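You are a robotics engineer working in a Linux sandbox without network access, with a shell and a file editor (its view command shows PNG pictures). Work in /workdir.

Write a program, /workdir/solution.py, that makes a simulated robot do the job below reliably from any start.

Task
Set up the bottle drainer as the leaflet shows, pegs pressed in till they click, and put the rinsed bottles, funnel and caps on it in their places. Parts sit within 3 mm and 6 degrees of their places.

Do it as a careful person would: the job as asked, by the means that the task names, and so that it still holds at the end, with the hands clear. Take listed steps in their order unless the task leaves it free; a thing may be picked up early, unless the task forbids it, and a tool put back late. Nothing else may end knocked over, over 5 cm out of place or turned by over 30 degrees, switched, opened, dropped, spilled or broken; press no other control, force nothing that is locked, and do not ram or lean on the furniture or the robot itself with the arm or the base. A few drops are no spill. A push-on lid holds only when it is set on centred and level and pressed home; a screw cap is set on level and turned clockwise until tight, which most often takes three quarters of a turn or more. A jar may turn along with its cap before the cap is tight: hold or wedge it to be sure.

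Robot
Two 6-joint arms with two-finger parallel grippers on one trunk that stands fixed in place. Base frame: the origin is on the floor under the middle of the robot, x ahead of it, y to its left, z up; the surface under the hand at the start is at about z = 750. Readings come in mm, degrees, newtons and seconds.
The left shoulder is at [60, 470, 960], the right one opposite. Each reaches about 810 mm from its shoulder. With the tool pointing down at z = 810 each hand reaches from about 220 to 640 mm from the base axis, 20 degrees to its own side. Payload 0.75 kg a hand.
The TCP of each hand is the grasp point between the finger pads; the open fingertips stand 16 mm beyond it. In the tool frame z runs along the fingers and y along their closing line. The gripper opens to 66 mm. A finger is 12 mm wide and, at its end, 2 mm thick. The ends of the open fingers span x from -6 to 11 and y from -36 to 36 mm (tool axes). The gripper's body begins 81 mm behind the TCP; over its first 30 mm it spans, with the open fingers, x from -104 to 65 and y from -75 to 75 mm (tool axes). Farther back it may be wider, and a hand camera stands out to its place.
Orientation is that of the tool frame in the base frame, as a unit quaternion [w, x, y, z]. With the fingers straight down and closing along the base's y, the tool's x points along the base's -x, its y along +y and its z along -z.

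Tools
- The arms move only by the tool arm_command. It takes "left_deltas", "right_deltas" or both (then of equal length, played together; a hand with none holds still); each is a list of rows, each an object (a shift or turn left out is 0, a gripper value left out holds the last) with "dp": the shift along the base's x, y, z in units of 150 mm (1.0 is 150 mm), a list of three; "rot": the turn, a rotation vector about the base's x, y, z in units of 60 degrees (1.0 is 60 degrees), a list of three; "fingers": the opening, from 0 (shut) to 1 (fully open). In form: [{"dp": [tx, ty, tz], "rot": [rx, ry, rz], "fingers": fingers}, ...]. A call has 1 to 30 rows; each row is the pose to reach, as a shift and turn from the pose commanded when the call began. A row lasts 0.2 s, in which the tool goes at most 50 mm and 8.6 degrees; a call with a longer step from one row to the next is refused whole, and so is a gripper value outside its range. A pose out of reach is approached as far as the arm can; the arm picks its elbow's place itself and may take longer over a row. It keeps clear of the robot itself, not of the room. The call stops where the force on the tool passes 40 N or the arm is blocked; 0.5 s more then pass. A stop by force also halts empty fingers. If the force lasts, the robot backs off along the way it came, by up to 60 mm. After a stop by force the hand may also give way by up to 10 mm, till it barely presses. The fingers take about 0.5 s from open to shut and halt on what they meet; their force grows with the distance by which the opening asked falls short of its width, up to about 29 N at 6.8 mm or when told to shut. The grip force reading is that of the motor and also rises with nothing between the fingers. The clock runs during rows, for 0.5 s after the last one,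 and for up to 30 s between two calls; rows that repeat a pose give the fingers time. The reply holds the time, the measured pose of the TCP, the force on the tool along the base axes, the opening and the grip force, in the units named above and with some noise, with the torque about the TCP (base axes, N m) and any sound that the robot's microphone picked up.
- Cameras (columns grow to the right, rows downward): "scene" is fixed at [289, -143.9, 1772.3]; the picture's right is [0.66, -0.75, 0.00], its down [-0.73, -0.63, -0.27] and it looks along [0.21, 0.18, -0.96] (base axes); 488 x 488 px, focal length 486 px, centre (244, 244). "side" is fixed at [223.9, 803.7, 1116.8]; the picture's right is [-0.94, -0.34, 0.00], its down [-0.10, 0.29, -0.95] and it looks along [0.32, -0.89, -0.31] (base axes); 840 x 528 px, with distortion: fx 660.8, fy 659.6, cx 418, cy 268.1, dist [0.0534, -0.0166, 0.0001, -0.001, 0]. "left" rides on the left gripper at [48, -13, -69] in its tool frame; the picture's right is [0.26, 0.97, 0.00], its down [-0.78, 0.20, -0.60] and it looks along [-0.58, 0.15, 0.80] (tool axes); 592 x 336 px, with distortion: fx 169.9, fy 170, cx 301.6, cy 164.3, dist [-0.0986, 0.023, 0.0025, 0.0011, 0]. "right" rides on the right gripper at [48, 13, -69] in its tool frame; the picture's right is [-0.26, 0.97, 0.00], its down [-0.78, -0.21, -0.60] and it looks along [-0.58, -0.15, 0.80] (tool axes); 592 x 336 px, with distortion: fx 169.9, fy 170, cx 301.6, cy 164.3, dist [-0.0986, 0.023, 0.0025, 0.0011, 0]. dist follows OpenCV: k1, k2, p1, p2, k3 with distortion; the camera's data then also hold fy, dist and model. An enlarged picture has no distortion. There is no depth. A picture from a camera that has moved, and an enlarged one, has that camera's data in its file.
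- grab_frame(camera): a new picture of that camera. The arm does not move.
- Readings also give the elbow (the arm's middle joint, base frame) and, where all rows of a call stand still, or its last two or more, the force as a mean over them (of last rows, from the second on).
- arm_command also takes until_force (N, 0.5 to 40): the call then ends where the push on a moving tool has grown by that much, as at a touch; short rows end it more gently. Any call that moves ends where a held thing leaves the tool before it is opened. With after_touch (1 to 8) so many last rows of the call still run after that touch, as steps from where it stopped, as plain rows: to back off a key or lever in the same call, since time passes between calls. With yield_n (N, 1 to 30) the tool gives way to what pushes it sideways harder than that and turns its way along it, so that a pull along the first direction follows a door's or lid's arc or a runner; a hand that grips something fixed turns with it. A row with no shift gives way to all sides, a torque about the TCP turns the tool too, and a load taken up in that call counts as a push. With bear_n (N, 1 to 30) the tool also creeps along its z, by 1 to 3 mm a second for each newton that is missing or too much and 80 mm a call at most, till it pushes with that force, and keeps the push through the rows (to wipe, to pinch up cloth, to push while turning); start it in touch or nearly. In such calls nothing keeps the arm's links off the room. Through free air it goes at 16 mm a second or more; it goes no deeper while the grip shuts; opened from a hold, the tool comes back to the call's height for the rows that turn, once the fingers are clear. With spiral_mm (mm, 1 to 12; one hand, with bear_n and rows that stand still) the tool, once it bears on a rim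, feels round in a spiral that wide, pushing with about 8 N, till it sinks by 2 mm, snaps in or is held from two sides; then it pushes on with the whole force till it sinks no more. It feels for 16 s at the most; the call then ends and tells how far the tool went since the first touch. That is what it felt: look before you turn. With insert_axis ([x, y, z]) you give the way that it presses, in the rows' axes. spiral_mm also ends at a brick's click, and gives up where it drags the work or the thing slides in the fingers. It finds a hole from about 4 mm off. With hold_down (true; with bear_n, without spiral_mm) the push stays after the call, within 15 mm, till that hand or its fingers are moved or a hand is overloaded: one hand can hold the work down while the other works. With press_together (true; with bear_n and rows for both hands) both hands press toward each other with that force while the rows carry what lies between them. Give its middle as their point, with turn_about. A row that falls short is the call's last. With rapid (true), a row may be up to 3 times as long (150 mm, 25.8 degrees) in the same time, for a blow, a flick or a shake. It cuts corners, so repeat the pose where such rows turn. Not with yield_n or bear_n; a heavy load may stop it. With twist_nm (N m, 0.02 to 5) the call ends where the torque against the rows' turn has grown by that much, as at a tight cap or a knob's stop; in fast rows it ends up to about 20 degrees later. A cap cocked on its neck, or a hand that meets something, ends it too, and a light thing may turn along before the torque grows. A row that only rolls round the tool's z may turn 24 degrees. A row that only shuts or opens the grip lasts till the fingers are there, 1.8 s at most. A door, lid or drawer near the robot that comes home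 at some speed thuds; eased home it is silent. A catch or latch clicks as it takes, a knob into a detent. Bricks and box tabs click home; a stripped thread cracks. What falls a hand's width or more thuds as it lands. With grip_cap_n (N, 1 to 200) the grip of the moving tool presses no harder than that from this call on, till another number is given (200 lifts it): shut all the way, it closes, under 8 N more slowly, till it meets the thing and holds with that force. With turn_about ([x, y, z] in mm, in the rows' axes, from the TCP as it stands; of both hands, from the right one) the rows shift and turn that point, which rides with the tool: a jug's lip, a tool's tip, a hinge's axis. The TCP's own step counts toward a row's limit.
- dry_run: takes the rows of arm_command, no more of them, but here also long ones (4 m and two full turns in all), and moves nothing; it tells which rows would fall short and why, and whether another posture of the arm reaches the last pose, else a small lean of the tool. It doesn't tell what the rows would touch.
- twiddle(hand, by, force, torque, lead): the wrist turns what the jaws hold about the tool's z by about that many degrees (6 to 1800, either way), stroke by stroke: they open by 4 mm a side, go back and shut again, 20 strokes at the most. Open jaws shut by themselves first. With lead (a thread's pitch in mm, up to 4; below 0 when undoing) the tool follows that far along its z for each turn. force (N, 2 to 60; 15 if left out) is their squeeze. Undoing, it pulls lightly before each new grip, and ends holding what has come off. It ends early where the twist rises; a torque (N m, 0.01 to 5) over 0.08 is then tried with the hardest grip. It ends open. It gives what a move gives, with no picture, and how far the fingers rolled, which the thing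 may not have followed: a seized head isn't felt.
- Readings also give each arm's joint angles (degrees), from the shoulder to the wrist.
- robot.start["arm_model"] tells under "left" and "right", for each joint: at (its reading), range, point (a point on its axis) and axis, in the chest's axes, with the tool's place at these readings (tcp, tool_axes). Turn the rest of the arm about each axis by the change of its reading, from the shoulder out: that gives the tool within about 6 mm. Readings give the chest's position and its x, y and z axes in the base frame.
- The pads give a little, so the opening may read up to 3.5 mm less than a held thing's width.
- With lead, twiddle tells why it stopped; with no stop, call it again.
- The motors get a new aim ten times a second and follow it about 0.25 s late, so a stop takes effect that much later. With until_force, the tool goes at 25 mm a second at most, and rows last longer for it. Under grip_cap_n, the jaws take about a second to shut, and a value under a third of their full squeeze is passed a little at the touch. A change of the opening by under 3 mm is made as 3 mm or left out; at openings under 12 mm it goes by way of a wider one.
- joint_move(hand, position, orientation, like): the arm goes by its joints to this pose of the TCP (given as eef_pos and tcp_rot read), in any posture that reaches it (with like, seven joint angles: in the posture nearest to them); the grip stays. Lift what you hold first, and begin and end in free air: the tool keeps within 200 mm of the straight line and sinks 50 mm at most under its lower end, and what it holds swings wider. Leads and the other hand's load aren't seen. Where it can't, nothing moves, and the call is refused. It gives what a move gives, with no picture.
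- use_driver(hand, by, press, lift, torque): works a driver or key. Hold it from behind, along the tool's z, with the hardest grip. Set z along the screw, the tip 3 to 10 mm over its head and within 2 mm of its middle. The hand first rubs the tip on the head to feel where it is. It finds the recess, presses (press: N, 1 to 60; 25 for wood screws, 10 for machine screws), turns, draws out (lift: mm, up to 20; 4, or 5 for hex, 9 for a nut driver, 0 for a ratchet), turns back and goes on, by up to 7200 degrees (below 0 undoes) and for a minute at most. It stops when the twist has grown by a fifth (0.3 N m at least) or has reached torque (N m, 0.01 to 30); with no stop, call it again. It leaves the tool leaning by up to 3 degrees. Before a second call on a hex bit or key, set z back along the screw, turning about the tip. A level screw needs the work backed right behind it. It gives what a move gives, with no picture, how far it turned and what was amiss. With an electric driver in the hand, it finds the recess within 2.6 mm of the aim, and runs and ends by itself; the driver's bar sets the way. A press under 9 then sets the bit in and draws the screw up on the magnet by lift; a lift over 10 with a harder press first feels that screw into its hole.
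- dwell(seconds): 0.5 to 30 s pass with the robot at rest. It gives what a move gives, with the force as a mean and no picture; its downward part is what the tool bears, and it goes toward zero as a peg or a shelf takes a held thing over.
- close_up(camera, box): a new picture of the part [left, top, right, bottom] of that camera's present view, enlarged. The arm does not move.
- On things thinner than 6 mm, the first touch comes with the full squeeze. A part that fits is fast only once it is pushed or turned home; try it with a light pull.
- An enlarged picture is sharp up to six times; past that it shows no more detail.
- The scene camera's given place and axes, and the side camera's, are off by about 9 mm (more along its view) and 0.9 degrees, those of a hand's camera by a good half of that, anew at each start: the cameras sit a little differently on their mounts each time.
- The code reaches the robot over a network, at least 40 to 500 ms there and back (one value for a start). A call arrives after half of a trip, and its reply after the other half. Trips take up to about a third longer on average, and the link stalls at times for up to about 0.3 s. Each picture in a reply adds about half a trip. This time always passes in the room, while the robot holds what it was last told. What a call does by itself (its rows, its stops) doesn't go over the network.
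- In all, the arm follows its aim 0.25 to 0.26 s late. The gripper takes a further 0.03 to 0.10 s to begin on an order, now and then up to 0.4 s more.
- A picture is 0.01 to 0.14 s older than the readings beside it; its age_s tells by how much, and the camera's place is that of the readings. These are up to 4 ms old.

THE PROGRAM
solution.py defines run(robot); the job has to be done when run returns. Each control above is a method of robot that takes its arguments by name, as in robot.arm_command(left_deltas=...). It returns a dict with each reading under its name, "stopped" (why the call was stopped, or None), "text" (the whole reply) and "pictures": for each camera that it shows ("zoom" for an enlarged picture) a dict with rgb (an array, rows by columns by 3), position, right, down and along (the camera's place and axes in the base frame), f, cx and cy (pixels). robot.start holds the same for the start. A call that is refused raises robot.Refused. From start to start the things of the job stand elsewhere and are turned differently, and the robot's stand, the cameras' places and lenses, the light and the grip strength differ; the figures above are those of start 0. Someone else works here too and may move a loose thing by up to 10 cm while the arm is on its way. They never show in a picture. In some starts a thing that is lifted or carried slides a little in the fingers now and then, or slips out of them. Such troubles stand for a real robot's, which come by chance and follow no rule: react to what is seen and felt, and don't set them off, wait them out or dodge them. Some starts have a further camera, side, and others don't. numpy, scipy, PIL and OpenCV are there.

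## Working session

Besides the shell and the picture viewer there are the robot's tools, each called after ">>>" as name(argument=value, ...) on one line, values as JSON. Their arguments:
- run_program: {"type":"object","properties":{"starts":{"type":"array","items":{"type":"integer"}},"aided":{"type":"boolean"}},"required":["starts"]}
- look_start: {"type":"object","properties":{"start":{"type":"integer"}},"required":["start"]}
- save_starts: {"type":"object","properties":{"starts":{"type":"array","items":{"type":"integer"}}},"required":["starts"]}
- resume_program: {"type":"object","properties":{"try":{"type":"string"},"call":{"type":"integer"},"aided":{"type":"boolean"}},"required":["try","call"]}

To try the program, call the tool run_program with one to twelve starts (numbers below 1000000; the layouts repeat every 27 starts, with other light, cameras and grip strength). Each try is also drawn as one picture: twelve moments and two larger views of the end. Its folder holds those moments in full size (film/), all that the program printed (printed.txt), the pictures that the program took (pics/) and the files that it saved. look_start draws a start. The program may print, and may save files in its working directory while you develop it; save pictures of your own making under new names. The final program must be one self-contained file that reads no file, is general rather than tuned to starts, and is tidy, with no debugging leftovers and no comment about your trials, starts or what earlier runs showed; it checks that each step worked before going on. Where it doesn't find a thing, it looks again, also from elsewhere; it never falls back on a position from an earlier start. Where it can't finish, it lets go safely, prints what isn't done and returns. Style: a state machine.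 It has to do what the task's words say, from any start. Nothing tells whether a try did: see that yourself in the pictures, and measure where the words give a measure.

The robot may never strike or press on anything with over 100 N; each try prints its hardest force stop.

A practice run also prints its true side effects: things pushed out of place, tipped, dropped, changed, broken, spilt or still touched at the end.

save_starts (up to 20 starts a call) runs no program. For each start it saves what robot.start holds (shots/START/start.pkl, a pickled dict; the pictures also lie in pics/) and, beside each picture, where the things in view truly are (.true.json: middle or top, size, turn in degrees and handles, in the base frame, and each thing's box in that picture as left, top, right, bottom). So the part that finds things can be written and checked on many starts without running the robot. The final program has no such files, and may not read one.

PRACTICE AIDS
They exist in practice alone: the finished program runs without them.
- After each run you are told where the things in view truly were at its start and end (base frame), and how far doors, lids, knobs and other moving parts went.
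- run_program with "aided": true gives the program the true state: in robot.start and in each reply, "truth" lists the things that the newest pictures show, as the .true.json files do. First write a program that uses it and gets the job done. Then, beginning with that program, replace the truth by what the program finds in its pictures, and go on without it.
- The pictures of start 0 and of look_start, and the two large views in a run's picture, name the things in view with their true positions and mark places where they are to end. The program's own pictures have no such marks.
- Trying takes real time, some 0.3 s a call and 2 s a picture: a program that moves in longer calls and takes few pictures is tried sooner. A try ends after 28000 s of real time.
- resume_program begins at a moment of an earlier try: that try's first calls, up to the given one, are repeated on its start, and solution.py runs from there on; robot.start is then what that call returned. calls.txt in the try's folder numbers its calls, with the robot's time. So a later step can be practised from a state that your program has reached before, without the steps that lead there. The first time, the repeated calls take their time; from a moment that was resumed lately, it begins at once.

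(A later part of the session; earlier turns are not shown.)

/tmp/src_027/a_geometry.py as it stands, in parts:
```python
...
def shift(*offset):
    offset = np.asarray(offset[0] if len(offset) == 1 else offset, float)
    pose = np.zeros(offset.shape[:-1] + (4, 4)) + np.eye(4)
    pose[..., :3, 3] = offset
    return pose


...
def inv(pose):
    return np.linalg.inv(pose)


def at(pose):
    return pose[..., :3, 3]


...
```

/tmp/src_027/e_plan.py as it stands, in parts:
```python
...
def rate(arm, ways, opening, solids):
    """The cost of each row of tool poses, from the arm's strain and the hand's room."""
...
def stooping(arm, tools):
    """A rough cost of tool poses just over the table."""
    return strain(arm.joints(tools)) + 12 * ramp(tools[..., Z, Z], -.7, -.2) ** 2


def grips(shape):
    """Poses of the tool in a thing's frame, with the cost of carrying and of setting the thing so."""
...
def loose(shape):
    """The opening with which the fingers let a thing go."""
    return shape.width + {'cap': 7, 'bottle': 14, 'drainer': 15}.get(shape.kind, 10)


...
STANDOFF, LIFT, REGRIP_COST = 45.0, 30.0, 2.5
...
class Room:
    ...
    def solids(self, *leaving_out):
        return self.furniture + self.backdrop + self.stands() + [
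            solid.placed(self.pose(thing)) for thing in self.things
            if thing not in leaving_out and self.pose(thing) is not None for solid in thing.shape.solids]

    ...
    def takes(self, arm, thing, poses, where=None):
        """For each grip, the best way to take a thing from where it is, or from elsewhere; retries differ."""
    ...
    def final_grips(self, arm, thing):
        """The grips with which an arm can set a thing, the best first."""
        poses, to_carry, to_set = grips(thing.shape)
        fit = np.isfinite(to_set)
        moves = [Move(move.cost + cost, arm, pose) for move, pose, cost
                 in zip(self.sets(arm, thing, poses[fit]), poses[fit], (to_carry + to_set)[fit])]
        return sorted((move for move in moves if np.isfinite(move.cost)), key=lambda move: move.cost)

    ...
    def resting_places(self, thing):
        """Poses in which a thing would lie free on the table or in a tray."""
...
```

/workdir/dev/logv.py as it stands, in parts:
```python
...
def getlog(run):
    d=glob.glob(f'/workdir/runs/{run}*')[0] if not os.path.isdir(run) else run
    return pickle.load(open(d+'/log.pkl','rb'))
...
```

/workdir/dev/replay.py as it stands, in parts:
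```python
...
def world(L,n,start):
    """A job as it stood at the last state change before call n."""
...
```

```bash
cd /workdir/dev; export OMP_NUM_THREADS=1 OPENBLAS_NUM_THREADS=1
cat > e5.py <<'E'
from replay import *
def d(g):
    z=g[:3,Z]; p=at(g@shift(1.5,0,7)); return 'h%.0f tilt%.0f roll%d'%(p[Z],np.degrees(np.arccos(-z[Z])),0 if g[Z,X]<=0 else 180)
L=getlog('028_start127'); j=world(L,320,127); a=j.left; R=j.room; t=j.thing; shape=t.shape
for x in j.arms: x.q=[c for c in L['calls'] if c['n']<=319 and c['h']==x.name][-1]['q']
poses=R.resting_places(t); fin=R.final_grips(j.right,t)[:5]; solids=R.solids(t)
G,tc,_=grips(shape)
for p in poses:
    o=at(p)-at(R.deck)
    if o[0]<-60 and -80<o[1]<200:
        tk=min(m.cost+R.takes(m.arm,t,m.grip[None],p)[0].cost for m in fin)
        tools=p@shape.turns@inv(a.grip); ways=np.stack([tools,shift(0,0,LIFT)@tools,tools@shift(0,0,-STANDOFF)],1)
        c=rate(a,ways,loose(shape),solids)
        al=R.takes(a,t,G,p); k=np.argsort([m.cost for m in al])[:3]
        print(o.round(),'take %.1f'%tk,'lay %.1f stoop %.1f'%(c.min(),stooping(a,tools).min()),[('%.1f'%al[i].cost,d(al[i].grip)) for i in k])
t.pose=L['states'][313]['things']['funnel'][0]; a.held=None
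print([('%.1f'%(m.cost+c),d(m.grip)) for m,c in zip(R.takes(a,t,G),tc) if m.cost<20])
E
python e5.py
```

```text
[('0.7', 'h48 tilt20 roll0'), ('0.9', 'h48 tilt20 roll180'), ('0.0', 'h48 tilt30 roll0'), ('0.0', 'h48 tilt30 roll180'), ('0.0', 'h48 tilt40 roll0'), ('0.0', 'h48 tilt40 roll180'), ('0.0', 'h48 tilt50 roll0'), ('1.3', 'h48 tilt50 roll180'), ('0.0', 'h48 tilt60 roll0'), ('13.0', 'h48 tilt75 roll0'), ('0.8', 'h59 tilt20 roll0'), ('0.9', 'h59 tilt20 roll180'), ('0.0', 'h59 tilt30 roll0'), ('0.0', 'h59 tilt30 roll180'), ('0.0', 'h59 tilt40 roll0'), ('0.0', 'h59 tilt40 roll180'), ('0.0', 'h59 tilt50 roll0'), ('0.9', 'h59 tilt50 roll180'), ('0.0', 'h59 tilt60 roll0'), ('0.9', 'h59 tilt75 roll0'), ('1.5', 'h51 tilt50 roll0'), ('3.0', 'h51 tilt50 roll180'), ('2.8', 'h50 tilt70 roll0'), ('1.5', 'h61 tilt50 roll0'), ('2.4', 'h61 tilt50 roll180'), ('1.6', 'h60 tilt70 roll0')]
```

```bash
cd /workdir; ls; ls dev; wc -l src/*; cat src/e_plan.py
```

```text
dev
pics
runs
shots
solution.py
src
start0
v
008_start13.pkl
008_start22.pkl
all.py
an1.py
an10.py
an11.py
an12.py
an13.py
an2.py
an20.py
an21.py
an22.py
an23.py
an24.py
an25.py
an26.py
an27.py
an28.py
an29.py
an3.py
an30.py
an31.py
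an32.py
an4.py
an5.py
an6.py
an7.py
an8.py
an9.py
base0.py
bench.py
bench2.py
bench3.py
bl.py
bot.py
build.py
calb.py
calb2.py
capst.py
d1.py
d2.py
d3.py
d4.py
dbg3.py
deck.py
drop.py
drops.py
e027.txt
e1.py
e2.py
e3.py
e4.py
e5.py
ed.py
edit1.py
ends.py
exp1.py
exp2.py
exp3.py
exp4.py
exp5.py
exp6.py
fake.py
fin.py
geo.py
h103.py
h103b.py
hooks.py
lib.py
logv.py
lowsup.py
multi.py
pegs.py
plan2.py
plan3.py
plan4.py
q83.py
r103.py
r59.py
r59b.py
r63.py
r83.py
regr.py
replay.py
series.py
sf1.py
sf2.py
sf3.py
shapefit.py
sim.py
sim2.py
stats.py
surv.py
t1.py
t2.py
t3.py
t4.py
t5.py
t6.py
t7.py
tr.sh
trb.py
unused.py
util.py
x41.py
yawb.py
yawc.py
yawt.py
   104 src/a_geometry.py
   210 src/b_shapes.py
   302 src/c_vision.py
   260 src/d_arm.py
   481 src/e_plan.py
   234 src/f_eyes.py
   476 src/g_job.py
  2067 total
# ---------------------------------------------------------------- planning

def clearances(solids, balls):
    """Each ball's distance from the nearest solid, up to 40 mm."""
    gaps = np.full(balls.shape[:-1], 40.0)
    flat, out = balls.reshape(-1, 4), gaps.reshape(-1)
    for solid in solids if len(flat) else ():
        size = np.abs(solid.pose[:3, :3]) @ solid.half + 40
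        near = np.flatnonzero(np.abs(flat[:, Z] - solid.pose[Z, 3]) < size[Z] + flat[:, 3])
        near = near[(np.abs(flat[near, :2] - at(solid.pose)[:2]) < size[:2] + flat[near, 3:]).all(1)]
        out[near] = np.minimum(out[near], solid.distance(flat[near, :3]) - flat[near, 3])
    return gaps


def gap_between(balls, others):
    apart = cdist(balls.reshape(-1, 4)[:, :3], others[:, :3]) - others[:, 3]
    return (apart.min(-1).reshape(balls.shape[:-1]) - balls[..., 3]).min(-1)


def strain(q):
    """A cost of postures that are stretched or near a limit; it soars past one."""
    room = np.nan_to_num(np.minimum(q - LIMITS[:, 0], LIMITS[:, 1] - q), nan=-9)
    cost = ramp(room, np.array([10, 12, 25, 15, 20, 12]), 0) ** 2 * [1, 1, 2, 1, 1, 1] + 4 * np.maximum(-room, 0)
    return np.where((room > -4).all(-1), cost.sum(-1), np.inf)


def crowding(gaps, least, plenty):
    """A cost of narrow gaps; it soars under the least one."""
    cost = 3 * ramp(gaps, plenty, least) ** 2 + 4 * np.maximum(least - gaps, 0)
    return np.where(gaps > least - 4, cost, np.inf)


def rate(arm, ways, opening, solids):
    """The cost of each row of tool poses, from the arm's strain and the hand's room."""
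    q = arm.joints(ways)
    cost = strain(q).max(-1) + np.nan_to_num(np.ptp(q, axis=-2).max(-1) / 60) ** 2
    good = np.isfinite(cost)
    if good.any():
        gaps = clearances(solids, arm.balls(q[good], opening, load=False)).min(-2)
        tips = np.flatnonzero(hand_balls(arm.side, opening)[:, Z] > -10)
        cost[good] += crowding(gaps[:, tips].min(-1), 0, 4) + crowding(np.delete(gaps, tips, -1).min(-1), 2, 14)
    return cost


def stooping(arm, tools):
    """A rough cost of tool poses just over the table."""
    return strain(arm.joints(tools)) + 12 * ramp(tools[..., Z, Z], -.7, -.2) ** 2


def grips(shape):
    """Poses of the tool in a thing's frame, with the cost of carrying and of setting the thing so."""
    top, rolls = shape.top, [0, 180]
    if shape.kind == 'peg':
        ideal, setting = 45, np.r_[grid([38, 50], [35, 45, 52, 60, 68], [0], [4]), grid([44], [60, 68], [0], [12.5])]
        carrying = np.r_[grid([top - 14], [0, 25, 45, 65], rolls, [4]),
                         grid([20, top / 2 + 10, top - 24], [55, 70, 90, 110, 125], rolls, [12.5])]
    elif shape.kind == 'rail':
        ideal, setting, carrying = 25, grid([24], [0, 15, 25, 35, 45], rolls, [9]), np.zeros((0, 4))
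    elif shape.kind == 'cap':
        ideal, setting = 25, np.r_[grid([12], [0, 15, 25, 35, 42, 48], rolls, [8]), grid([15.4], [0, 10], rolls, [14])]
        carrying = np.r_[grid([9], [60, 90], rolls, [6]), grid([5], [140, 160, 180], rolls, [12])]
    elif shape.kind == 'funnel':
        ideal, setting = 30, grid([48, 59], [10, 20, 30, 40, 50, 60, 75], rolls, [7])
        carrying = np.r_[grid([56], [0, 90], rolls, [7]), grid([48, 58], [50, 70, 90, 110], rolls, [12])]
    else:
        ideal, setting = 60, grid(top - np.array([14, 26, 45]), [35, 45, 55, 65, 75, 90], rolls, [5])
        carrying = np.r_[grid([36, 48], [70, 90, 110, 125], rolls, [5]), grid([top - 14], [110, 140, 180], rolls, [5]),
                         grid([36, top - 20], [90], rolls, [13.5])]
    height, tilt, roll, depth = np.r_[setting, carrying].T
    poses = shift(np.outer(height, [0, 0, 1])) @ aimed(FACET if shape.kind == 'bottle' else 0, tilt, roll)
    poses = poses @ shift(np.outer(depth, [0, 0, -1]) - [1.5, 0, 0])
    body = hand_balls(1, shape.width + 6)
    gaps = clearances(shape.solids, carry_balls(poses, body[body[:, Z] < -50])).min(-1)
    to_carry = crowding(gaps, 2, 8) + (depth > 10) * 1.5 + (depth > 13) * 3
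    to_set = np.where(np.arange(len(poses)) < len(setting), ((tilt - ideal) / 40) ** 2 + roll / 360, np.inf)
    fit = gaps > 2
    return poses[fit], to_carry[fit], to_set[fit]


def attitudes(shape, fallen=False):
    """The ways in which a thing rests on a plane: the steadiest one, or all in which it may lie after a fall."""
    tilts = {'peg': [92], 'funnel': [0, 108], 'cap': [0, 90], 'rail': [0], 'bottle': [-90, 180]}[shape.kind]
    rests = [spin(Y, tilt) for tilt in tilts] + [spin(X, 90)] * (shape.kind == 'bottle')
    poses = []
    for rest in rests if fallen else rests[:1]:
        rest = shift(0, 0, -(carry_balls(rest, shape.balls) @ UNDERSIDE)[:, Z].min()) @ rest
        upright = shape.round and abs(rest[Z, Z]) > .99
        poses.append(spin(Z, np.arange(1 if upright else 30) * 12.0) @ rest)
    return np.concatenate(poses)


def roomy(shape):
    """The opening with which the fingers go around a thing."""
    return min(OPEN, shape.width + (10 if shape.kind == 'cap' else 16))


def loose(shape):
    """The opening with which the fingers let a thing go."""
    return shape.width + {'cap': 7, 'bottle': 14, 'drainer': 15}.get(shape.kind, 10)


def hover_height(thing):
    """How far above its place a thing is clear of what it goes on or into."""
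    if thing.shape.kind in ('bottle', 'funnel'):
        return thing.base.shape.top - thing.place[Z, 3] + 10
    return {'peg': 17.0, 'rail': 14.0, 'cap': 20.0}[thing.shape.kind]


def rail_way(side):
    """Poses of the rail from its place, for the arm on one side.

    The corner farthest from the shoulder dips into the trough first. The rail then slides against the trough's end
    and its side, which square it, and is laid flat.
    """
    out = np.array([1, -side, 1])
    corner = out * [16.8, 109.8, 0]
    x, y, z, roll, pitch = np.transpose([(-3, -3, 13, 8, 1.2), (-3, -3, 3.5, 8, 1.2), (-3, 3, 3.5, 8, 1.2),
                                         (-3, 2.5, 3, 8, 0), (3, 1.5, 3, 8, 0), (2.5, 1.5, 2, 0, 0)])
    return shift(corner + out * np.c_[x, y, z]) @ spin(X, side * pitch) @ spin(Y, roll) @ shift(-corner)


STANDOFF, LIFT, REGRIP_COST = 45.0, 30.0, 2.5
FACET = 5.5                                    # off its wide axis, a bottle has flats that lie well on the pads
LINE_OF_SIGHT = np.array([-.15, 0, .989])      # of a hand's camera past the fingers, in the tool frame
SHOULDER_UP = -np.eye(6)[1]
UNDERSIDE = np.r_[np.eye(3), [[0, 0, -1]]]     # takes balls to their lowest points
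SPOUT_DROPS = (2.0, 12.0, 24.0, 36.0, 48.0)
Move = namedtuple('Move', 'cost arm grip drop', defaults=(0.0,))     # grip: the tool's pose in the thing's frame


def cheapest(moves):
    return min(moves, key=lambda move: move.cost)


class Room:
    """Where things stand, and what the arms can do there."""

    def __init__(self, things):
        self.things, self.deck, self.centre, self.trays, self.backdrop = things, None, None, [], []
        self.furniture = [block((100, 1100), (-900, 900), (600, TABLE)), block((-300, 165), (-700, 700), (600, 835))]

    def pose(self, thing, deck=None):
        return thing.pose if thing.seat is None else (self.deck if deck is None else deck) @ thing.seat

    def move(self, correction):
        self.deck = correction @ self.deck
        self.centre = at(self.deck)[:2]
        for solids in (self.trays, self.backdrop):
            solids[:] = [solid.placed(correction) for solid in solids]
        for thing in self.things:
            thing.pose = None if thing.pose is None else correction @ thing.pose

    def add_tray(self, shape, pose):
        x, y = shape.corners.max(0)[:2]
        self.trays += [solid.placed(level(pose, 0)) for solid in open_box(x, y, 4, TABLE, TRAY, TRAY_RIM)]

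    def add_backdrop(self, tray):
        """The leaflet behind the drainer and the basket behind the parts tray, as near as they may stand."""
        x, y = self.centre
        front = max([tray[X, 3] + 127] + [thing.pose[X, 3] + 28 for thing in self.things
                                          if thing.shape is CAP and thing.pose is not None])
        self.backdrop = [block((0, 60), (-170, 340), (0, 290)).placed(shift(x + 118, y, TABLE) @ spin(Y, 22)),
                         block((front, front + 350), (y - 450, y - 165), (TABLE, TABLE + 85))]

    def admits(self, shape, poses):
        """Whether a thing can be at some poses; the backdrop may stand farther back than is reckoned with."""
        balls = carry_balls(poses, shape.balls)
        return ((clearances(self.furniture + self.stands(), balls).min(-1) > -7)
                & (np.median(clearances(self.backdrop, balls - [50, 0, 0, 0]), -1) > -7))

    def make_way(self, thing):
        """Takes the backdrop to stand behind a thing that has fallen just within it."""
        balls = carry_balls(thing.pose, thing.shape.balls)
        for k, solid in enumerate(self.backdrop):
            farther = [solid.placed(shift(back, 0, 0)) for back in range(0, 46, 3)]
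            self.backdrop[k] = next((each for each in farther if clearances([each], balls).min() > -3), solid)

    def stands(self):
        """The trays and the drainer."""
        drainer = [] if self.deck is None else open_box(98, 128, 3, TABLE - DECK, 0, 5)
        return self.trays + [solid.placed(self.deck) for solid in drainer]

    def solids(self, *leaving_out):
        return self.furniture + self.backdrop + self.stands() + [
            solid.placed(self.pose(thing)) for thing in self.things
            if thing not in leaving_out and self.pose(thing) is not None for solid in thing.shape.solids]

    def floor(self, point):
        """The height of the table, tray or deck under a point."""
        heights = np.array([TABLE, TRAY, DECK])
        probes = np.c_[np.tile(point[:2], (3, 1)), heights - 1.5, np.zeros(3)]
        return heights[clearances(self.stands(), probes) < 0].max(initial=TABLE)

    def allot(self, thing):
        """Gives a place one of the like loose parts: one that may lie in the way, else the one most in the open."""
        def rank(part):
            urgent = (part.fallen or part.slot is None and part.shape is not CAP) and thing.tries < 4
            return urgent, -np.inf if part.pose is None else part.pose[Y, 3]
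        best = max((part for part in self.things
                    if part.shape is thing.shape and part.colour == thing.colour and part.seat is None), key=rank)
        for key in ('pose', 'slot', 'relayed', 'fallen'):
            vars(thing)[key], vars(best)[key] = vars(best)[key], vars(thing)[key]

    def takes(self, arm, thing, poses, where=None):
        """For each grip, the best way to take a thing from where it is, or from elsewhere; retries differ."""
        poses = thing.shape.turns @ poses[:, None]
        tools = (self.pose(thing) if where is None else where) @ poses
        ways = [tools @ shift(0, 0, -STANDOFF), tools @ shift(0, 0, -18), tools, shift(0, 0, LIFT) @ tools]
        cost = rate(arm, np.stack(ways, 2), roomy(thing.shape), self.solids(thing))
        closing = np.concatenate([hand_balls(arm.side, opening)
                                  for opening in np.linspace(thing.shape.width, roomy(thing.shape), 4)])
        rims = clearances(self.stands(), carry_balls(tools, closing[closing[:, Z] > 0])).min(-1)
        cost += 30 * ramp(rims, .3, -1)
        cost += np.random.default_rng(thing.tries).random(cost.shape) * np.clip(thing.tries - 1, 0, 2)
        return [Move(row.min(), arm, turned_grips[row.argmin()]) for turned_grips, row in zip(poses, cost)]

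    def sets(self, arm, thing, poses):
        """For each grip, the best way to set a thing in its place."""
        poses, solids, moves = thing.shape.turns @ poses[:, None], self.solids(thing), []
        for drop in SPOUT_DROPS if thing.shape is FUNNEL else (0.0,):
            place = shift(0, 0, drop) @ self.deck @ thing.place
            ways = [shift(0, 0, height) @ place @ poses for height in np.linspace(0, hover_height(thing) - drop, 4)]
            ways += [place @ poses @ shift(0, 0, -back) for back in (STANDOFF / 2, STANDOFF)]
            ways += [place @ rail_way(arm.side)[-2] @ poses] if thing.shape is RAIL else []
            cost = rate(arm, np.stack(ways, 2), loose(thing.shape), solids) + drop / 12
            moves.append([Move(row.min(), arm, turned_grips[row.argmin()], drop)
                          for turned_grips, row in zip(poses, cost)])
        return [cheapest(choices) for choices in zip(*moves)]

    def final_grips(self, arm, thing):
        """The grips with which an arm can set a thing, the best first."""
        poses, to_carry, to_set = grips(thing.shape)
        fit = np.isfinite(to_set)
        moves = [Move(move.cost + cost, arm, pose) for move, pose, cost
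                 in zip(self.sets(arm, thing, poses[fit]), poses[fit], (to_carry + to_set)[fit])]
        return sorted((move for move in moves if np.isfinite(move.cost)), key=lambda move: move.cost)

    def fetching(self, arms, thing):
        """The best way to take a thing, and whether it has to be gripped anew then."""
        poses, to_carry, _ = grips(thing.shape)
        finals = [move for arm in arms for move in self.final_grips(arm, thing)]
        direct, passed = [Move(np.inf, None, None)], [Move(np.inf, None, None)]
        for arm in arms:
            moves = [move for move in finals if move.arm is arm]
            takes = self.takes(arm, thing, np.array([move.grip for move in moves])) if moves else []
            direct += [take._replace(cost=take.cost + move.cost) for take, move in zip(takes, moves)]
        if finals and cheapest(finals).cost + REGRIP_COST < cheapest(direct).cost:
            takes = [take._replace(cost=take.cost + cost)
                     for arm in arms for take, cost in zip(self.takes(arm, thing, poses), to_carry)]
            for take in sorted(takes, key=lambda take: take.cost)[:36]:
                if take.cost + cheapest(finals).cost + REGRIP_COST < cheapest(direct + passed).cost:
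                    passed.append(take._replace(cost=take.cost + min(regrip_costs(thing, take, finals))))
        best = cheapest(direct + passed)
        if not np.isfinite(best.cost):
            raise Trouble(f'no hand can bring the {thing.name} to its place')
        return best, best.cost < cheapest(direct).cost

    def resting_places(self, thing):
        """Poses in which a thing would lie free on the table or in a tray."""
        shape, rests = thing.shape, attitudes(thing.shape)
        spots = grid(self.centre[X] + np.arange(-150, 61, 21), self.centre[Y] + np.arange(-380, 341, 24), [0])
        spots[:, Z] = [self.floor(spot) for spot in spots]
        poses = shift(spots[spots[:, Z] < DECK, None] - carry(rests, [shape.middle])[:, 0] * [1, 1, 0]) @ rests
        balls = carry_balls(shift(0, 0, 12) @ poses, shape.balls[::3])
        return poses[clearances(self.solids(thing), balls).min(-1) > 11.5]

    def relay(self, arm):
        """The tool's pose for laying down what it holds where it is easily taken anew, and how it will lie then.

        Where the hand cannot lay the thing level, it lets it go with its lowest point on the spot.
        """
        thing, shape = arm.held, arm.held.shape
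        poses, solids, chance = self.resting_places(thing), self.solids(thing), np.random.default_rng(thing.tries)
        finals = [move for hand in (arm, arm.partner) for move in self.final_grips(hand, thing)[:5]]
        onward = np.full(len(poses), 12.0)
        for cost, hand, grip, _ in finals:
            onward = np.minimum(onward, cost + stooping(hand, poses[:, None] @ shape.turns @ grip).min(-1))
        for swing in (0, 15, -15, 35, -35, 60, -60):
            tools = poses[:, None] @ shape.turns @ inv(arm.grip) @ spin(Y, swing)
            cost = stooping(arm, tools) / 2 + onward[:, None] + chance.random(tools.shape[:2])
            spots, turns = np.unravel_index(np.argsort(cost, None)[:400], cost.shape)
            rests, tools = poses[spots] @ shape.turns[turns], tools[spots, turns]
            lying, held = (carry_balls(pose, shape.balls) @ UNDERSIDE for pose in (rests, tools @ arm.grip))
            steps = (lying - held)[np.arange(len(held)), held[..., Z].argmin(-1)]
            steps[:, Z] = lying[..., Z].min(-1) - held[..., Z].min(-1) + .5
            tools = shift(steps) @ tools
            ways = np.stack([tools, shift(0, 0, LIFT) @ tools, tools @ shift(0, 0, -STANDOFF)], 1)
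            cost, choices = rate(arm, ways, loose(shape), solids) / 2, []
            for k in np.argsort(cost + onward[spots])[:16]:
                taking = [move.cost + self.takes(move.arm, thing, move.grip[None], rests[k])[0].cost for move in finals]
                choices.append((cost[k] + min(taking + [12]), k))
            cost, k = min(choices, default=(np.inf, 0))
            if cost < 15:
                return tools[k], rests[k]
        raise Trouble(f'there is no spot to put the {thing.name} down')

    def meeting(self, thing, first, seconds):
        """Where in the air one hand gives a thing to the other: its pose, and the taker's grip."""
        middle = shift(-thing.shape.middle)
        attitudes = twist(np.c_[np.zeros((2500, 3)), Rotation.random(2500, 1).as_rotvec(degrees=True)])
        points = grid(self.centre[X] - [160, 100, 40], [-90, 0, 90], [1010, 1080])
        poses = (shift(points)[:, None] @ attitudes @ middle).reshape(-1, 4, 4)
        giving = first.arm.joints(poses @ first.grip)
        cost = strain(giving) + np.abs(giving - first.arm.q).max(-1) / 150 + (poses[:, Z, 3] - 1000) / 200
        poses, cost, solids = poses[np.isfinite(cost)], cost[np.isfinite(cost)], self.solids(thing)
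        backs = shift(np.outer([0, STANDOFF, 2 * STANDOFF], [0, 0, -1]))
        for second in seconds:
            ways = [move.arm.joints((poses @ move.grip)[:, None] @ backs) for move in (first, second)]
            total = cost + second.cost + sum(strain(q).max(-1) + np.ptp(q, axis=1).max(-1) / 50 for q in ways)
            for k in np.argsort(total)[:min(60, np.isfinite(total).sum())]:
                hands = [move.arm.balls(q[k], OPEN, load=False) for move, q in zip((first, second), ways)]
                hands.append(carry_balls(poses[k], thing.shape.balls))
                if (min(clearances(solids, balls).min() for balls in hands) > 35
                        and gap_between(hands[0][0, -9:], hands[1][0, -9:]) > 30):
                    return poses[k], second.grip
        raise Trouble(f'the hands cannot meet to pass the {thing.name}')


def second_grips(shape, first, moves):
    """The ways in which a second hand can grip what the first one holds, the best first."""
    backs = shift(np.outer([0, 20, STANDOFF], [0, 0, -1]))
    holding = carry_balls(first.grip, hand_balls(first.arm.side, shape.width))
    leaving = carry_balls(first.grip @ backs, hand_balls(first.arm.side, loose(shape))).reshape(-1, 4)
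    found = []
    for move in moves[:24]:
        poses = shape.turns @ move.grip
        coming = carry_balls(poses[:, None] @ backs, hand_balls(move.arm.side, roomy(shape)))
        gripping = carry_balls(poses, hand_balls(move.arm.side, shape.width))
        gaps = np.minimum(gap_between(coming, holding).min(-1), gap_between(gripping, leaving))
        found += [Move(move.cost + cost, move.arm, pose) for pose, cost in zip(poses, crowding(gaps, 2, 12))]
    return sorted(found, key=lambda move: move.cost)


def regrip_costs(thing, first, finals):
    """The costs of getting from a first grip to a final one: from hand to hand, and by way of the table."""
    shape, by_table = thing.shape, REGRIP_COST + min([move.cost for move in finals], default=0) + 6 * thing.relayed
    if shape is FUNNEL or shape is CAP and first.grip[Z, Z] < -.6:
        return np.inf, by_table + 3 * (shape is CAP)
    seconds = second_grips(shape, first, [move for move in finals if move.arm is not first.arm])
    return REGRIP_COST + (seconds[0].cost if seconds else np.inf), by_table + (20 if shape is CAP else 3)


def exits(arm, q):
    """Costs and waypoints of getting clear from a posture: by the shoulder, straight up or straight back."""
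    tool, steps = arm.tool(q), [(lift, q + lift * SHOULDER_UP) for lift in (4, 8, 13, 19, 27)]
    for far in (50, 100):
        postures = arm.joints(np.array([shift(0, 0, far) @ tool, tool @ shift(0, 0, -far)]))
        steps += [(far / 3, step) for step in postures if strain(step) < 4 and np.abs(step - q).max() < 30]
    return [(0, [])] + [(cost, [step]) for cost, step in steps]


def ways_over(arm, goal):
    """Lists of waypoints that get clear at either end, the plainest first."""
    ways = [(a + b + max(a, b) / 2, first + last) for a, first in exits(arm, arm.q) for b, last in exits(arm, goal)]
    return [waypoints for _, waypoints in sorted(ways, key=lambda way: way[0])]


def ways_round(arm, goal):
    """Lists of waypoints on which some joints move before the others."""
    start, chance = arm.q, np.random.default_rng(0)
    for _ in range(120):
        via = start + chance.integers(2, size=6) * (goal - start) + chance.normal(0, [12, 12, 15, 9, 9, 0])
        yield [start + 8 * SHOULDER_UP] * chance.integers(2) + [np.clip(via + 15 * SHOULDER_UP, *LIMITS.T)]


def route(room, arm, goal, opening=None):
    """Waypoints to some joint angles, and the room to spare on them."""
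    solids, others = room.solids(arm.held), arm.partner.balls()

    def spare(waypoints):
        corners = [arm.q] + waypoints + [goal]
        q = np.concatenate([np.linspace(a, b, 2 + int(np.abs(b - a).max() / 2)) for a, b in zip(corners, corners[1:])])
        balls = arm.balls(q, max(arm.opening, opening or 0))
        gaps = clearances(solids, balls).min(-1)
        gaps[::3] = np.minimum(gaps[::3], gap_between(balls[::3, ::3], others[::3]) - 10)
        gone = np.r_[0, np.cumsum(norm(np.diff(at(arm.tool(q)), axis=0)))]
        needed = np.minimum(25, np.minimum(gaps[0] - 3 + .2 * gone, gaps[-1] - 3 + .2 * (gone[-1] - gone)))
        return (gaps - needed).min() - 50 * (gaps.min() < min(gaps[0], 0) - 3)

    best, most = [], -np.inf
    for ways in (ways_over, ways_round):
        for waypoints in ways(arm, goal):
            best, most = max((best, most), (waypoints, spare(waypoints)), key=lambda way: way[1])
            if most >= 0:
                break
        if most > -8 or most < -45 and not arm.partner.held:
            break
    return [q for q in best for _ in range(2)], most


def lookouts(room, arm, target, distances, lowest):
    """Postures in which a hand's camera sees a point past the fingers, and the lines of sight."""
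    attitudes = aimed(*grid(np.arange(-180, 180, 20), np.arange(0, 91, 15), np.arange(-180, 180, 30)).T)
    sight = attitudes[:, :3, :3] @ LINE_OF_SIGHT
    steep = -sight[:, Z] > np.sin(np.radians(lowest))
    attitudes, sight = attitudes[steep], sight[steep]
    eyes = np.concatenate([shift(target - far * sight) @ attitudes for far in distances])
    q, sight = arm.joints(eyes @ shift(-at(arm.mount))), np.tile(sight, (len(distances), 1))
    good = strain(q) < 1.2
    good[good] = clearances(room.solids(), arm.balls(q[good], OPEN)[:, ::2]).min(-1) > 38
    return q[good], sight[good]


def in_sight(arm, q, points):
    """For each posture, the share of some points that a hand's camera has in its picture, clear of the fingers."""
    local = carry(inv(arm.camera(q)), points)
    fingers = carry_balls(inv(arm.mount), hand_balls(arm.side, OPEN))
    fingers = fingers[fingers[:, Z] > 25]
    far = norm(fingers[:, :3])
    cosines = local / norm(local)[..., None] @ (fingers[:, :3] / far[:, None]).T
    hidden = (cosines > np.cos(np.arcsin(fingers[:, 3] / far) + .03)).any(-1)
    return ((np.abs(local[..., :2]) < local[..., Z:] * [1.4, .88]).all(-1) & ~hidden).mean(-1)


def outposts(room, worker, ways, points):
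    """Postures, the best first, from which the idle hand sees the points that go with each of a worker's poses."""
    watcher, postures, every = worker.partner, worker.joints(ways), points.reshape(-1, 3)
    target = (at(room.deck) + 2 * every.mean(0)) / 3
    q, sight = lookouts(room, watcher, target, (300, 370, 440), 24)
    toward = target - at(watcher.camera())
    if 250 < norm(toward) < 480:
        q, sight = np.r_[[watcher.q], q], np.r_[[toward / norm(toward)], sight]
    own, far = every.mean(0) - at(worker.camera(postures[0])), np.abs(q - watcher.q).max(1)
    corners = carry(room.deck, grid([-98, 0, 98], [-128, 0, 128], [0]))
    cost = (strain(q) + 2.5 * (sight @ own / norm(own)) ** 2 + 6 * (sight[:, Z] + .6) ** 2
            + norm(at(watcher.camera(q)) - target) / 200 + np.minimum(far, 8 + far / 10) / 10
            - 8 * in_sight(watcher, q, every) - 3 * in_sight(watcher, q, corners))
    q, cost = q[np.argsort(cost)[:600]], np.sort(cost)[:600]
    hands, lenses, solids = worker.balls(postures, load=False)[:, ::2], at(watcher.camera(q)), room.solids()
    for hand, marks in zip(hands, points):
        lines = marks[:, None] + np.linspace(.08, .6, 14)[:, None] * (lenses[:, None] - marks)[:, :, None]
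        lines = np.concatenate([lines, np.zeros(lines.shape[:-1] + (1,))], -1)
        blocked = np.minimum(clearances(solids, lines).min(-1), gap_between(lines, hand)) < 3
        cost += 5 * blocked.mean(1) / len(ways)
    q = q[np.argsort(cost)[:200]]
    return q[gap_between(watcher.balls(q, OPEN)[:, ::2], np.r_[hands.reshape(-1, 4), worker.balls()]) > 45]


def overlooks(room, arm, spot, slant):
    """Postures, the best first, from which a hand's camera sees all round a spot of the table, at some slant."""
    target = np.r_[spot[:2], DECK + 40]
    q, sight = lookouts(room, arm, target, (280, 340, 400), 30)
    corners = target + grid([-100, 0, 100], [-130, 0, 130], [-40, 90])
    return q[np.argsort(strain(q) + 6 * norm(sight - slant) ** 2 - 8 * in_sight(arm, q, corners))]


def telling_postures(arm, q, deck, count):
    """Those among some postures whose pictures of the deck tell most about an arm's errors."""
    loose_errors = ARM_FREEDOM * np.r_[np.ones(12), 10, 10, 1, 1, 1]
    seen = np.array([inv(arm.camera(q, arm.errors + step)) @ deck for step in .01 * np.diag(loose_errors)])
    slopes = np.moveaxis(untwist(inv(inv(arm.camera(q)) @ deck) @ seen), 0, -1) / .01
    news = np.einsum('nia,nib,i->nab', slopes, slopes, np.array([.4, .4, .6, .15, .15, .08]) ** -2.)
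    known, chosen, last = np.eye(len(loose_errors)), [], arm.q
    for _ in range(count):
        gain = np.linalg.slogdet(known + news)[1] - np.abs(q - last).max(1) / 150
        known, last = known + news[gain.argmax()], q[gain.argmax()]
        chosen.append(last)
    ordered = [arm.q]
    while chosen:
        ordered.append(chosen.pop(int(np.argmin([np.abs(p - ordered[-1]).max() for p in chosen]))))
    return ordered[1:]


def fit_errors(arms, sightings, deck):
    """Fits the arms' errors and the deck's pose to the deck as their cameras saw it."""
    def unpack(values):
        errors = dict(zip(arms, values[3:].reshape(len(arms), -1) * ARM_FREEDOM))
        return errors, deck @ twist([20 * values[0], 20 * values[1], 0, 0, 0, 2 * values[2]])

    def misses(values):
        errors, pose = unpack(values)
        return np.concatenate([values] + [weight @ untwist(inv(arm.camera(q, errors[arm]) @ seen) @ pose)
                                          for arm, q, seen, weight in sightings])
    start = np.concatenate([np.zeros(3)] + [arm.errors / ARM_FREEDOM for arm in arms])
    result = least_squares(misses, start, loss='soft_l1', f_scale=2, max_nfev=25, xtol=1e-4)
    errors, pose = unpack(result.x)
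    for arm in arms:
        arm.errors = errors[arm]
    return pose, np.abs(result.fun[len(start):].reshape(-1, 6)).max(1)
```

```bash
cd /workdir; cat src/f_eyes.py
```

```text
# ---------------------------------------------------------------- looking

RESTING = [8, 8, .8, .4, .4, 5]         # how far a guess may be off: along and about x, y and z
LEANING = [8, 8, 5, 6, 6, 6]
UNMOVED = [2, 2, 2, 3, 3, 3]
STEADY = [1, .7, 1, .7, 1, 1]
IN_HAND = [4, 1, 4, 1.5, 5, 3]
SLIPPED = [8, 1, 8, 3, 8, 5]
SEATED = [3, 3, 2, 3, 3, 5]
LEANING_ONLY = [.2, .2, .2, 2, 2, .1]
SUNK = {'peg': 1.3, 'rail': 0}          # up to what height over its floor a thing's contour does not show
SURE = .65                              # the support of a fit that has found its thing
ARMS_APART = 2, .6                      # by how much the two arms may disagree, in mm and degrees
FLAT = [3, 3, .5, .03, .03, 1]          # the deck in the scene camera, in the idle hand's and in the working hand's
ASKEW = [3, 3, 1.5, .3, .3, 1]
CLOSE_BY = [2, 2, 1.5, .25, .25, .3]
WORKPLACE = (480, -50), (190, 200)      # the middle and half size of where the drainer may stand
REGIONS = {'left': ((-260, 160), (90, 480)), 'middle': ((-260, 160), (-200, 200)), 'right': ((-270, 140), (-480, -90))}


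class Eyes:
    """Takes pictures and finds things in them."""

    def __init__(self, robot, arms, room):
        self.robot, self.arms, self.room = robot, {arm.name: arm for arm in arms}, room
        self.scene = camera_pose(robot.start['pictures']['scene'])
        self.white = {camera: np.array([212., 212., 192.]) for camera in ('scene', 'left', 'right')}

    def look(self, camera, points, whole=False):
        """A view of some points, enlarged as far as they allow; the arms are masked out."""
        pose = self.scene if camera == 'scene' else self.arms[camera].camera()
        first = self.robot.start['pictures'][camera]
        size, local = np.array(first['rgb'].shape[1::-1]), carry(inv(pose), points)
        local[:, Z] = np.maximum(local[:, Z], np.abs(local[:, :2]).max(1) / 2)
        pixels = cv2.projectPoints(local, np.zeros(3), np.zeros(3), lens(first), first.get('dist'))[0][:, 0]
        low, high = np.clip(pixels.min(0) - 8, 0, size), np.clip(pixels.max(0) + 8, 0, size)
        half = size * max(((high - low) / size).max(), 1 / 6) / 2
        if whole or half[X] > .42 * size[X]:
            picture = self.robot.grab_frame(camera=camera)['pictures'][camera]
        else:
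            middle = np.clip((low + high) / 2, half + .01, size - half - .01)
            picture = self.robot.close_up(camera=camera, box=[*middle - half, *middle + half])['pictures']['zoom']
        view = View(picture, pose, self.white[camera])
        view.camera = camera
        view.hide_balls(np.concatenate([arm.balls(load=False) + [0, 0, 0, 1.5 if arm.name == camera else 4]
                                        for arm in self.arms.values()]))
        return view

    def without_clutter(self, view, thing=None, point=None, deck=None):
        """The view with the other things masked out, or those that may cover a thing at a point or blend with it."""
        cover = np.zeros(view.clear.shape, np.uint8)
        for other in self.room.things:
            pose = self.room.pose(other, deck)
            if pose is not None and (thing is None or other not in (thing, thing.base)):
                middle = carry(pose, [other.shape.middle])[0]
                if (point is None or other.colour == thing.colour
                        or norm(middle - at(view.pose)) < norm(point - at(view.pose))):
                    cover |= view.silhouette(other.shape, pose)
        return view.masked(cover, 5)

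    def fit(self, views, thing, guess, spread, reach=6.0):
        """Fits a thing; where a hand holds it, spread is along that tool's axes."""
        middle, about, squeeze = carry(guess, [thing.shape.middle])[0], None, np.eye(4)
        for arm in self.arms.values():
            if arm.held is thing:
                about, squeeze = arm.tool(), arm.squeeze(thing.shape, guess)
        views = [self.without_clutter(view, thing, middle) for view in views]
        floor = self.room.floor(middle) + SUNK[thing.shape.kind] if thing.shape.kind in SUNK else 0
        return Fit(views, thing.shape, thing.colour, guess, spread, about, reach, squeeze, floor)

    def best_fit(self, views, thing, starts):
        """Fits a thing from one start after the other; near the first it is likelier to be."""
        def merit(fit):
            return fit.support * ramp(fit.seen, 0, 40) - .15 * ramp(thing.shape.apart(fit.pose, starts[0][0]), 1, 6)
        return best_of((self.fit(views, thing, *start) for start in starts), merit, .85)

    def fit_loose(self, views, thing, guess, spread=RESTING):
        nearby = [(shift(offset) @ guess, spread, 3.5) for offset in grid([0, -6, 6], [0, -6, 6], [0])]
        return self.best_fit(views, thing, [(guess, np.minimum(spread, UNMOVED), 3), (guess, spread, 6)] + nearby
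                             + [(guess, LEANING, 9)])

    def fit_seated(self, views, thing):
        """Fits a thing on the drainer; a peg that is home can only lean."""
        pose = self.room.pose(thing)
        if thing.clicked:
            views = [self.without_clutter(view, thing, at(pose)) for view in views]
            return Fit(views, thing.shape, thing.colour, pose, LEANING_ONLY, pose, 4, floor=DECK + SUNK['peg'])
        return self.fit_loose(views, thing, pose, SEATED)

    def fit_held(self, views, arm, spread=IN_HAND):
        """Fits what a hand holds, also where it has swung or slid between the fingers."""
        swung = [(arm.tool() @ spin(Y, swing) @ arm.grip, SLIPPED, 13) for swing in (0, 10, -10, 22, -22, 36, -36)]
        return self.best_fit(views, arm.held, [(arm.load(), spread, 1 + spread[X]), (arm.load(), IN_HAND, 3)] + swung)

    def fit_deck(self, view, guess, spread, reach):
        return Fit([self.without_clutter(view, deck=guess)], DRAINER, 'white', guess, spread, guess, reach)

    def search_deck(self, view, known, middle, half, turns, spread):
        """Finds the drainer in a view: where it was known to be, or else within a rectangle."""
        hits = spot(view, DRAINER, 'white', shift(0, 0, DECK) @ spin(Z, turns), middle, half)
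        if not any(thing.seat is not None for thing in self.room.things):
            self.white[view.camera] = whiteness(view, hits[0][1])
            view.rgb = (view.raw / self.white[view.camera]).astype(np.float32)
        shakes = np.random.default_rng(0).normal(0, np.multiply(spread, [.25, .25, .7, 1, 1, .6]), (16, 6))
        guesses = [] if known is None else [known]
        guesses += [pose @ shake for shake in [np.eye(4), *twist(shakes)] for _, pose in hits[:3]]
        return best_of((self.fit_deck(view, pose, spread, 12) for pose in guesses), lambda fit: fit.support, .92)

    def find_drainer(self, camera):
        """Whether a camera finds the drainer; the scene camera's first sight of it also levels that camera."""
        room, first = self.room, self.room.deck is None
        middle, half = WORKPLACE if first else (room.centre - [45, 0], (75, 130))
        view = self.look(camera, grid([240, 740], [-340, 250], [TABLE]))
        tilted = first or camera != 'scene'
        free = np.array([1, 1, tilted, tilted, tilted, 1]) + .03
        turns = np.arange(-24, 25, 4) + (0 if first else yaw(room.deck))
        fit = self.search_deck(view, room.deck, middle, half, turns, free * [15, 15, 12, 1, 1, 4])
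        fit = self.fit_deck(self.look(camera, around(DRAINER, fit.pose, 15)), fit.pose, free * [5, 5, 9, 1, 1, 2], 4)
        if fit.support < .75 or fit.seen < 80:
            return False
        room.deck = level(fit.pose, DECK)
        if first:
            room.centre = at(room.deck)[:2]
            self.scene = room.deck @ inv(fit.pose) @ self.scene if camera == 'scene' else self.scene
        return True

    def bounds(self, name):
        return np.array(REGIONS[name], float) + self.room.centre[:, None]

    def region(self, name, camera='scene'):
        """A view of a part of the table, with its middle and half size."""
        limits = self.bounds(name)
        return self.look(camera, grid(*limits, [TABLE, TABLE + 60])), limits.mean(1), np.ptp(limits, axis=1) / 2 - 20

    def find_tray(self, region, shape, colour):
        view, middle, half = region
        hits = spot(view, shape, colour, shift(0, 0, TRAY_RIM) @ spin(Z, np.arange(-12, 13, 3)), middle, half)
        fits = [Fit([view], shape, colour, pose, [8, 8, 2, .4, .4, 6], reach=5) for _, pose in hits[:3]]
        pose = max(fits, key=lambda fit: fit.support).pose
        self.room.add_tray(shape, pose)
        return pose

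    def search(self, regions, thing, fallen, enough):
        """The pose of a thing in some regions, on a spot where nothing known lies; None if it is not there."""
        shape, fits = thing.shape, []
        for view, middle, half in regions:
            rests = shift(0, 0, TRAY) @ attitudes(shape, fallen)
            hits = spot(self.without_clutter(view), shape, thing.colour, rests, middle, half, 3)
            for score, pose in hits[:12 if fallen else 6]:
                centre = carry(pose, [shape.middle])
                seen = view.back(view.project(centre)[0], centre[0, Z] + self.room.floor(centre[0]) - TRAY)
                if score > .15:
                    fits.append(self.fit([view], thing, shift((seen - centre)[0]) @ pose, RESTING, reach=5))
        fits = [fit for fit in fits if fit.seen > 40 and fit.support > enough and self.room.admits(shape, fit.pose)]
        return max(fits, key=lambda fit: fit.support).pose if fits else None

    def find_trays(self, regions):
        """Puts the trays and the pegs' holder in the room; gives the poses of the parts tray and the holder."""
        self.room.trays = []
        self.find_tray(regions['left'], BOTTLE_TRAY, 'black')
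        tray = self.find_tray(regions['right'], PARTS_TRAY, 'blue')
        holder = level(tray, HOLDER_TOP) @ shift(69, 0, 0)
        holder = level(Fit([regions['right'][0]], HOLDER, 'black', holder, RESTING).pose, HOLDER_TOP)
        self.room.trays += [solid.placed(holder) for solid in HOLDER.solids]
        return tray, holder

    def find_parts(self):
        """Finds whatever is neither in its place nor in a hand: as it was laid out, or as it has fallen."""
        room, regions = self.room, {name: self.region(name) for name in REGIONS}
        tray, holder = self.find_trays(regions)
        held = [arm.held for arm in self.arms.values()]
        loose_things = [thing for thing in room.things if thing.seat is None and thing not in held]
        for thing in loose_things:
            thing.pose = None if thing.slot is None else holder @ shift(0, thing.slot, 0)
            if thing.tries and thing.pose is None:
                fit = self.fit_loose(regions['middle'][:1], thing, room.deck @ thing.place, SEATED)
                thing.seat = inv(room.deck) @ fit.pose if fit.support > .75 and fit.seen > 30 else None
        for fallen, enough in ((False, .75), (True, .75), (True, .6)):
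            for thing in loose_things:
                if room.pose(thing) is None and (fallen or thing.shape.kind != 'peg'):
                    names = regions if fallen else ['right' if thing.shape in (CAP, RAIL) else 'left']
                    thing.pose = self.search([regions[name] for name in names], thing, fallen, enough)
                    thing.fallen = fallen
        if not room.backdrop:
            room.add_backdrop(tray)

    def find_fallen(self, thing, spot, guess):
        """The pose of a thing near a spot, from three cameras, however it lies or leans; None if it is not there."""
        space = np.r_[spot[:2], TABLE] + grid(*[np.arange(-150, 151, 4)] * 2, np.arange(4, 140, 4))
        views = [self.look(camera, space[::997]) for camera in ('scene', 'left', 'right')]
        for view in views:
            view.doubt = ARMS_APART

        def guesses():
            yield guess
            for view in views:
                yield self.search([(view, spot[:2], (150, 150))], thing, True, .6)
            poses = hunt([self.without_clutter(view) for view in views], thing.shape, thing.colour, space)
            yield from poses[self.room.admits(thing.shape, poses)][:10]

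        def fits():
            for pose in (pose for pose in guesses() if pose is not None):
                for spread in (RESTING, LEANING, LEANING, LEANING):
                    fit = self.fit(views, thing, pose, spread, 5)
                    yield fit
                    if spread is LEANING:
                        pose = fit.pose
                        if fit.support < .45:
                            break

        def merit(fit):
            return fit.support * ramp(fit.seen, 0, 80) * self.room.admits(thing.shape, fit.pose)
        best = best_of(fits(), merit, .88)
        return best.pose if best and merit(best) > .72 else None

    def compare(self, arm, thing, pose):
        """Three cameras' views of a thing near the deck, shifted so that they agree on where the deck is."""
        room, found = self.room, False
        points = np.r_[around(DRAINER, room.deck, 0), around(thing.shape, pose, 5)]
        height = carry(pose, [thing.shape.middle])[0, Z] - DECK
        views = [self.look(camera, points, camera == arm.name) for camera in ('scene', arm.partner.name, arm.name)]
        for view, spread, least in zip(views, (FLAT, ASKEW, CLOSE_BY), (60, 60, 80)):
            fit = self.fit_deck(view.masked(view.silhouette(thing.shape, pose), 15), room.deck, spread, 2 * spread[X])
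            own = view.camera == arm.name
            if fit.seen > least and fit.support > .75:
                if not found and (view.camera == 'scene' or norm(at(fit.pose) - at(room.deck)) > 3):
                    room.deck = level(fit.pose, DECK)
                view.pose, found = room.deck @ inv(fit.pose) @ view.pose, True
                view.doubt = (.5, .15) if own else (.5 + .007 * height, .5)
            else:
                view.doubt = (.8, .25) if own else ARMS_APART
        if not found:
            raise Trouble('the drainer is not where it was')
        return views
```

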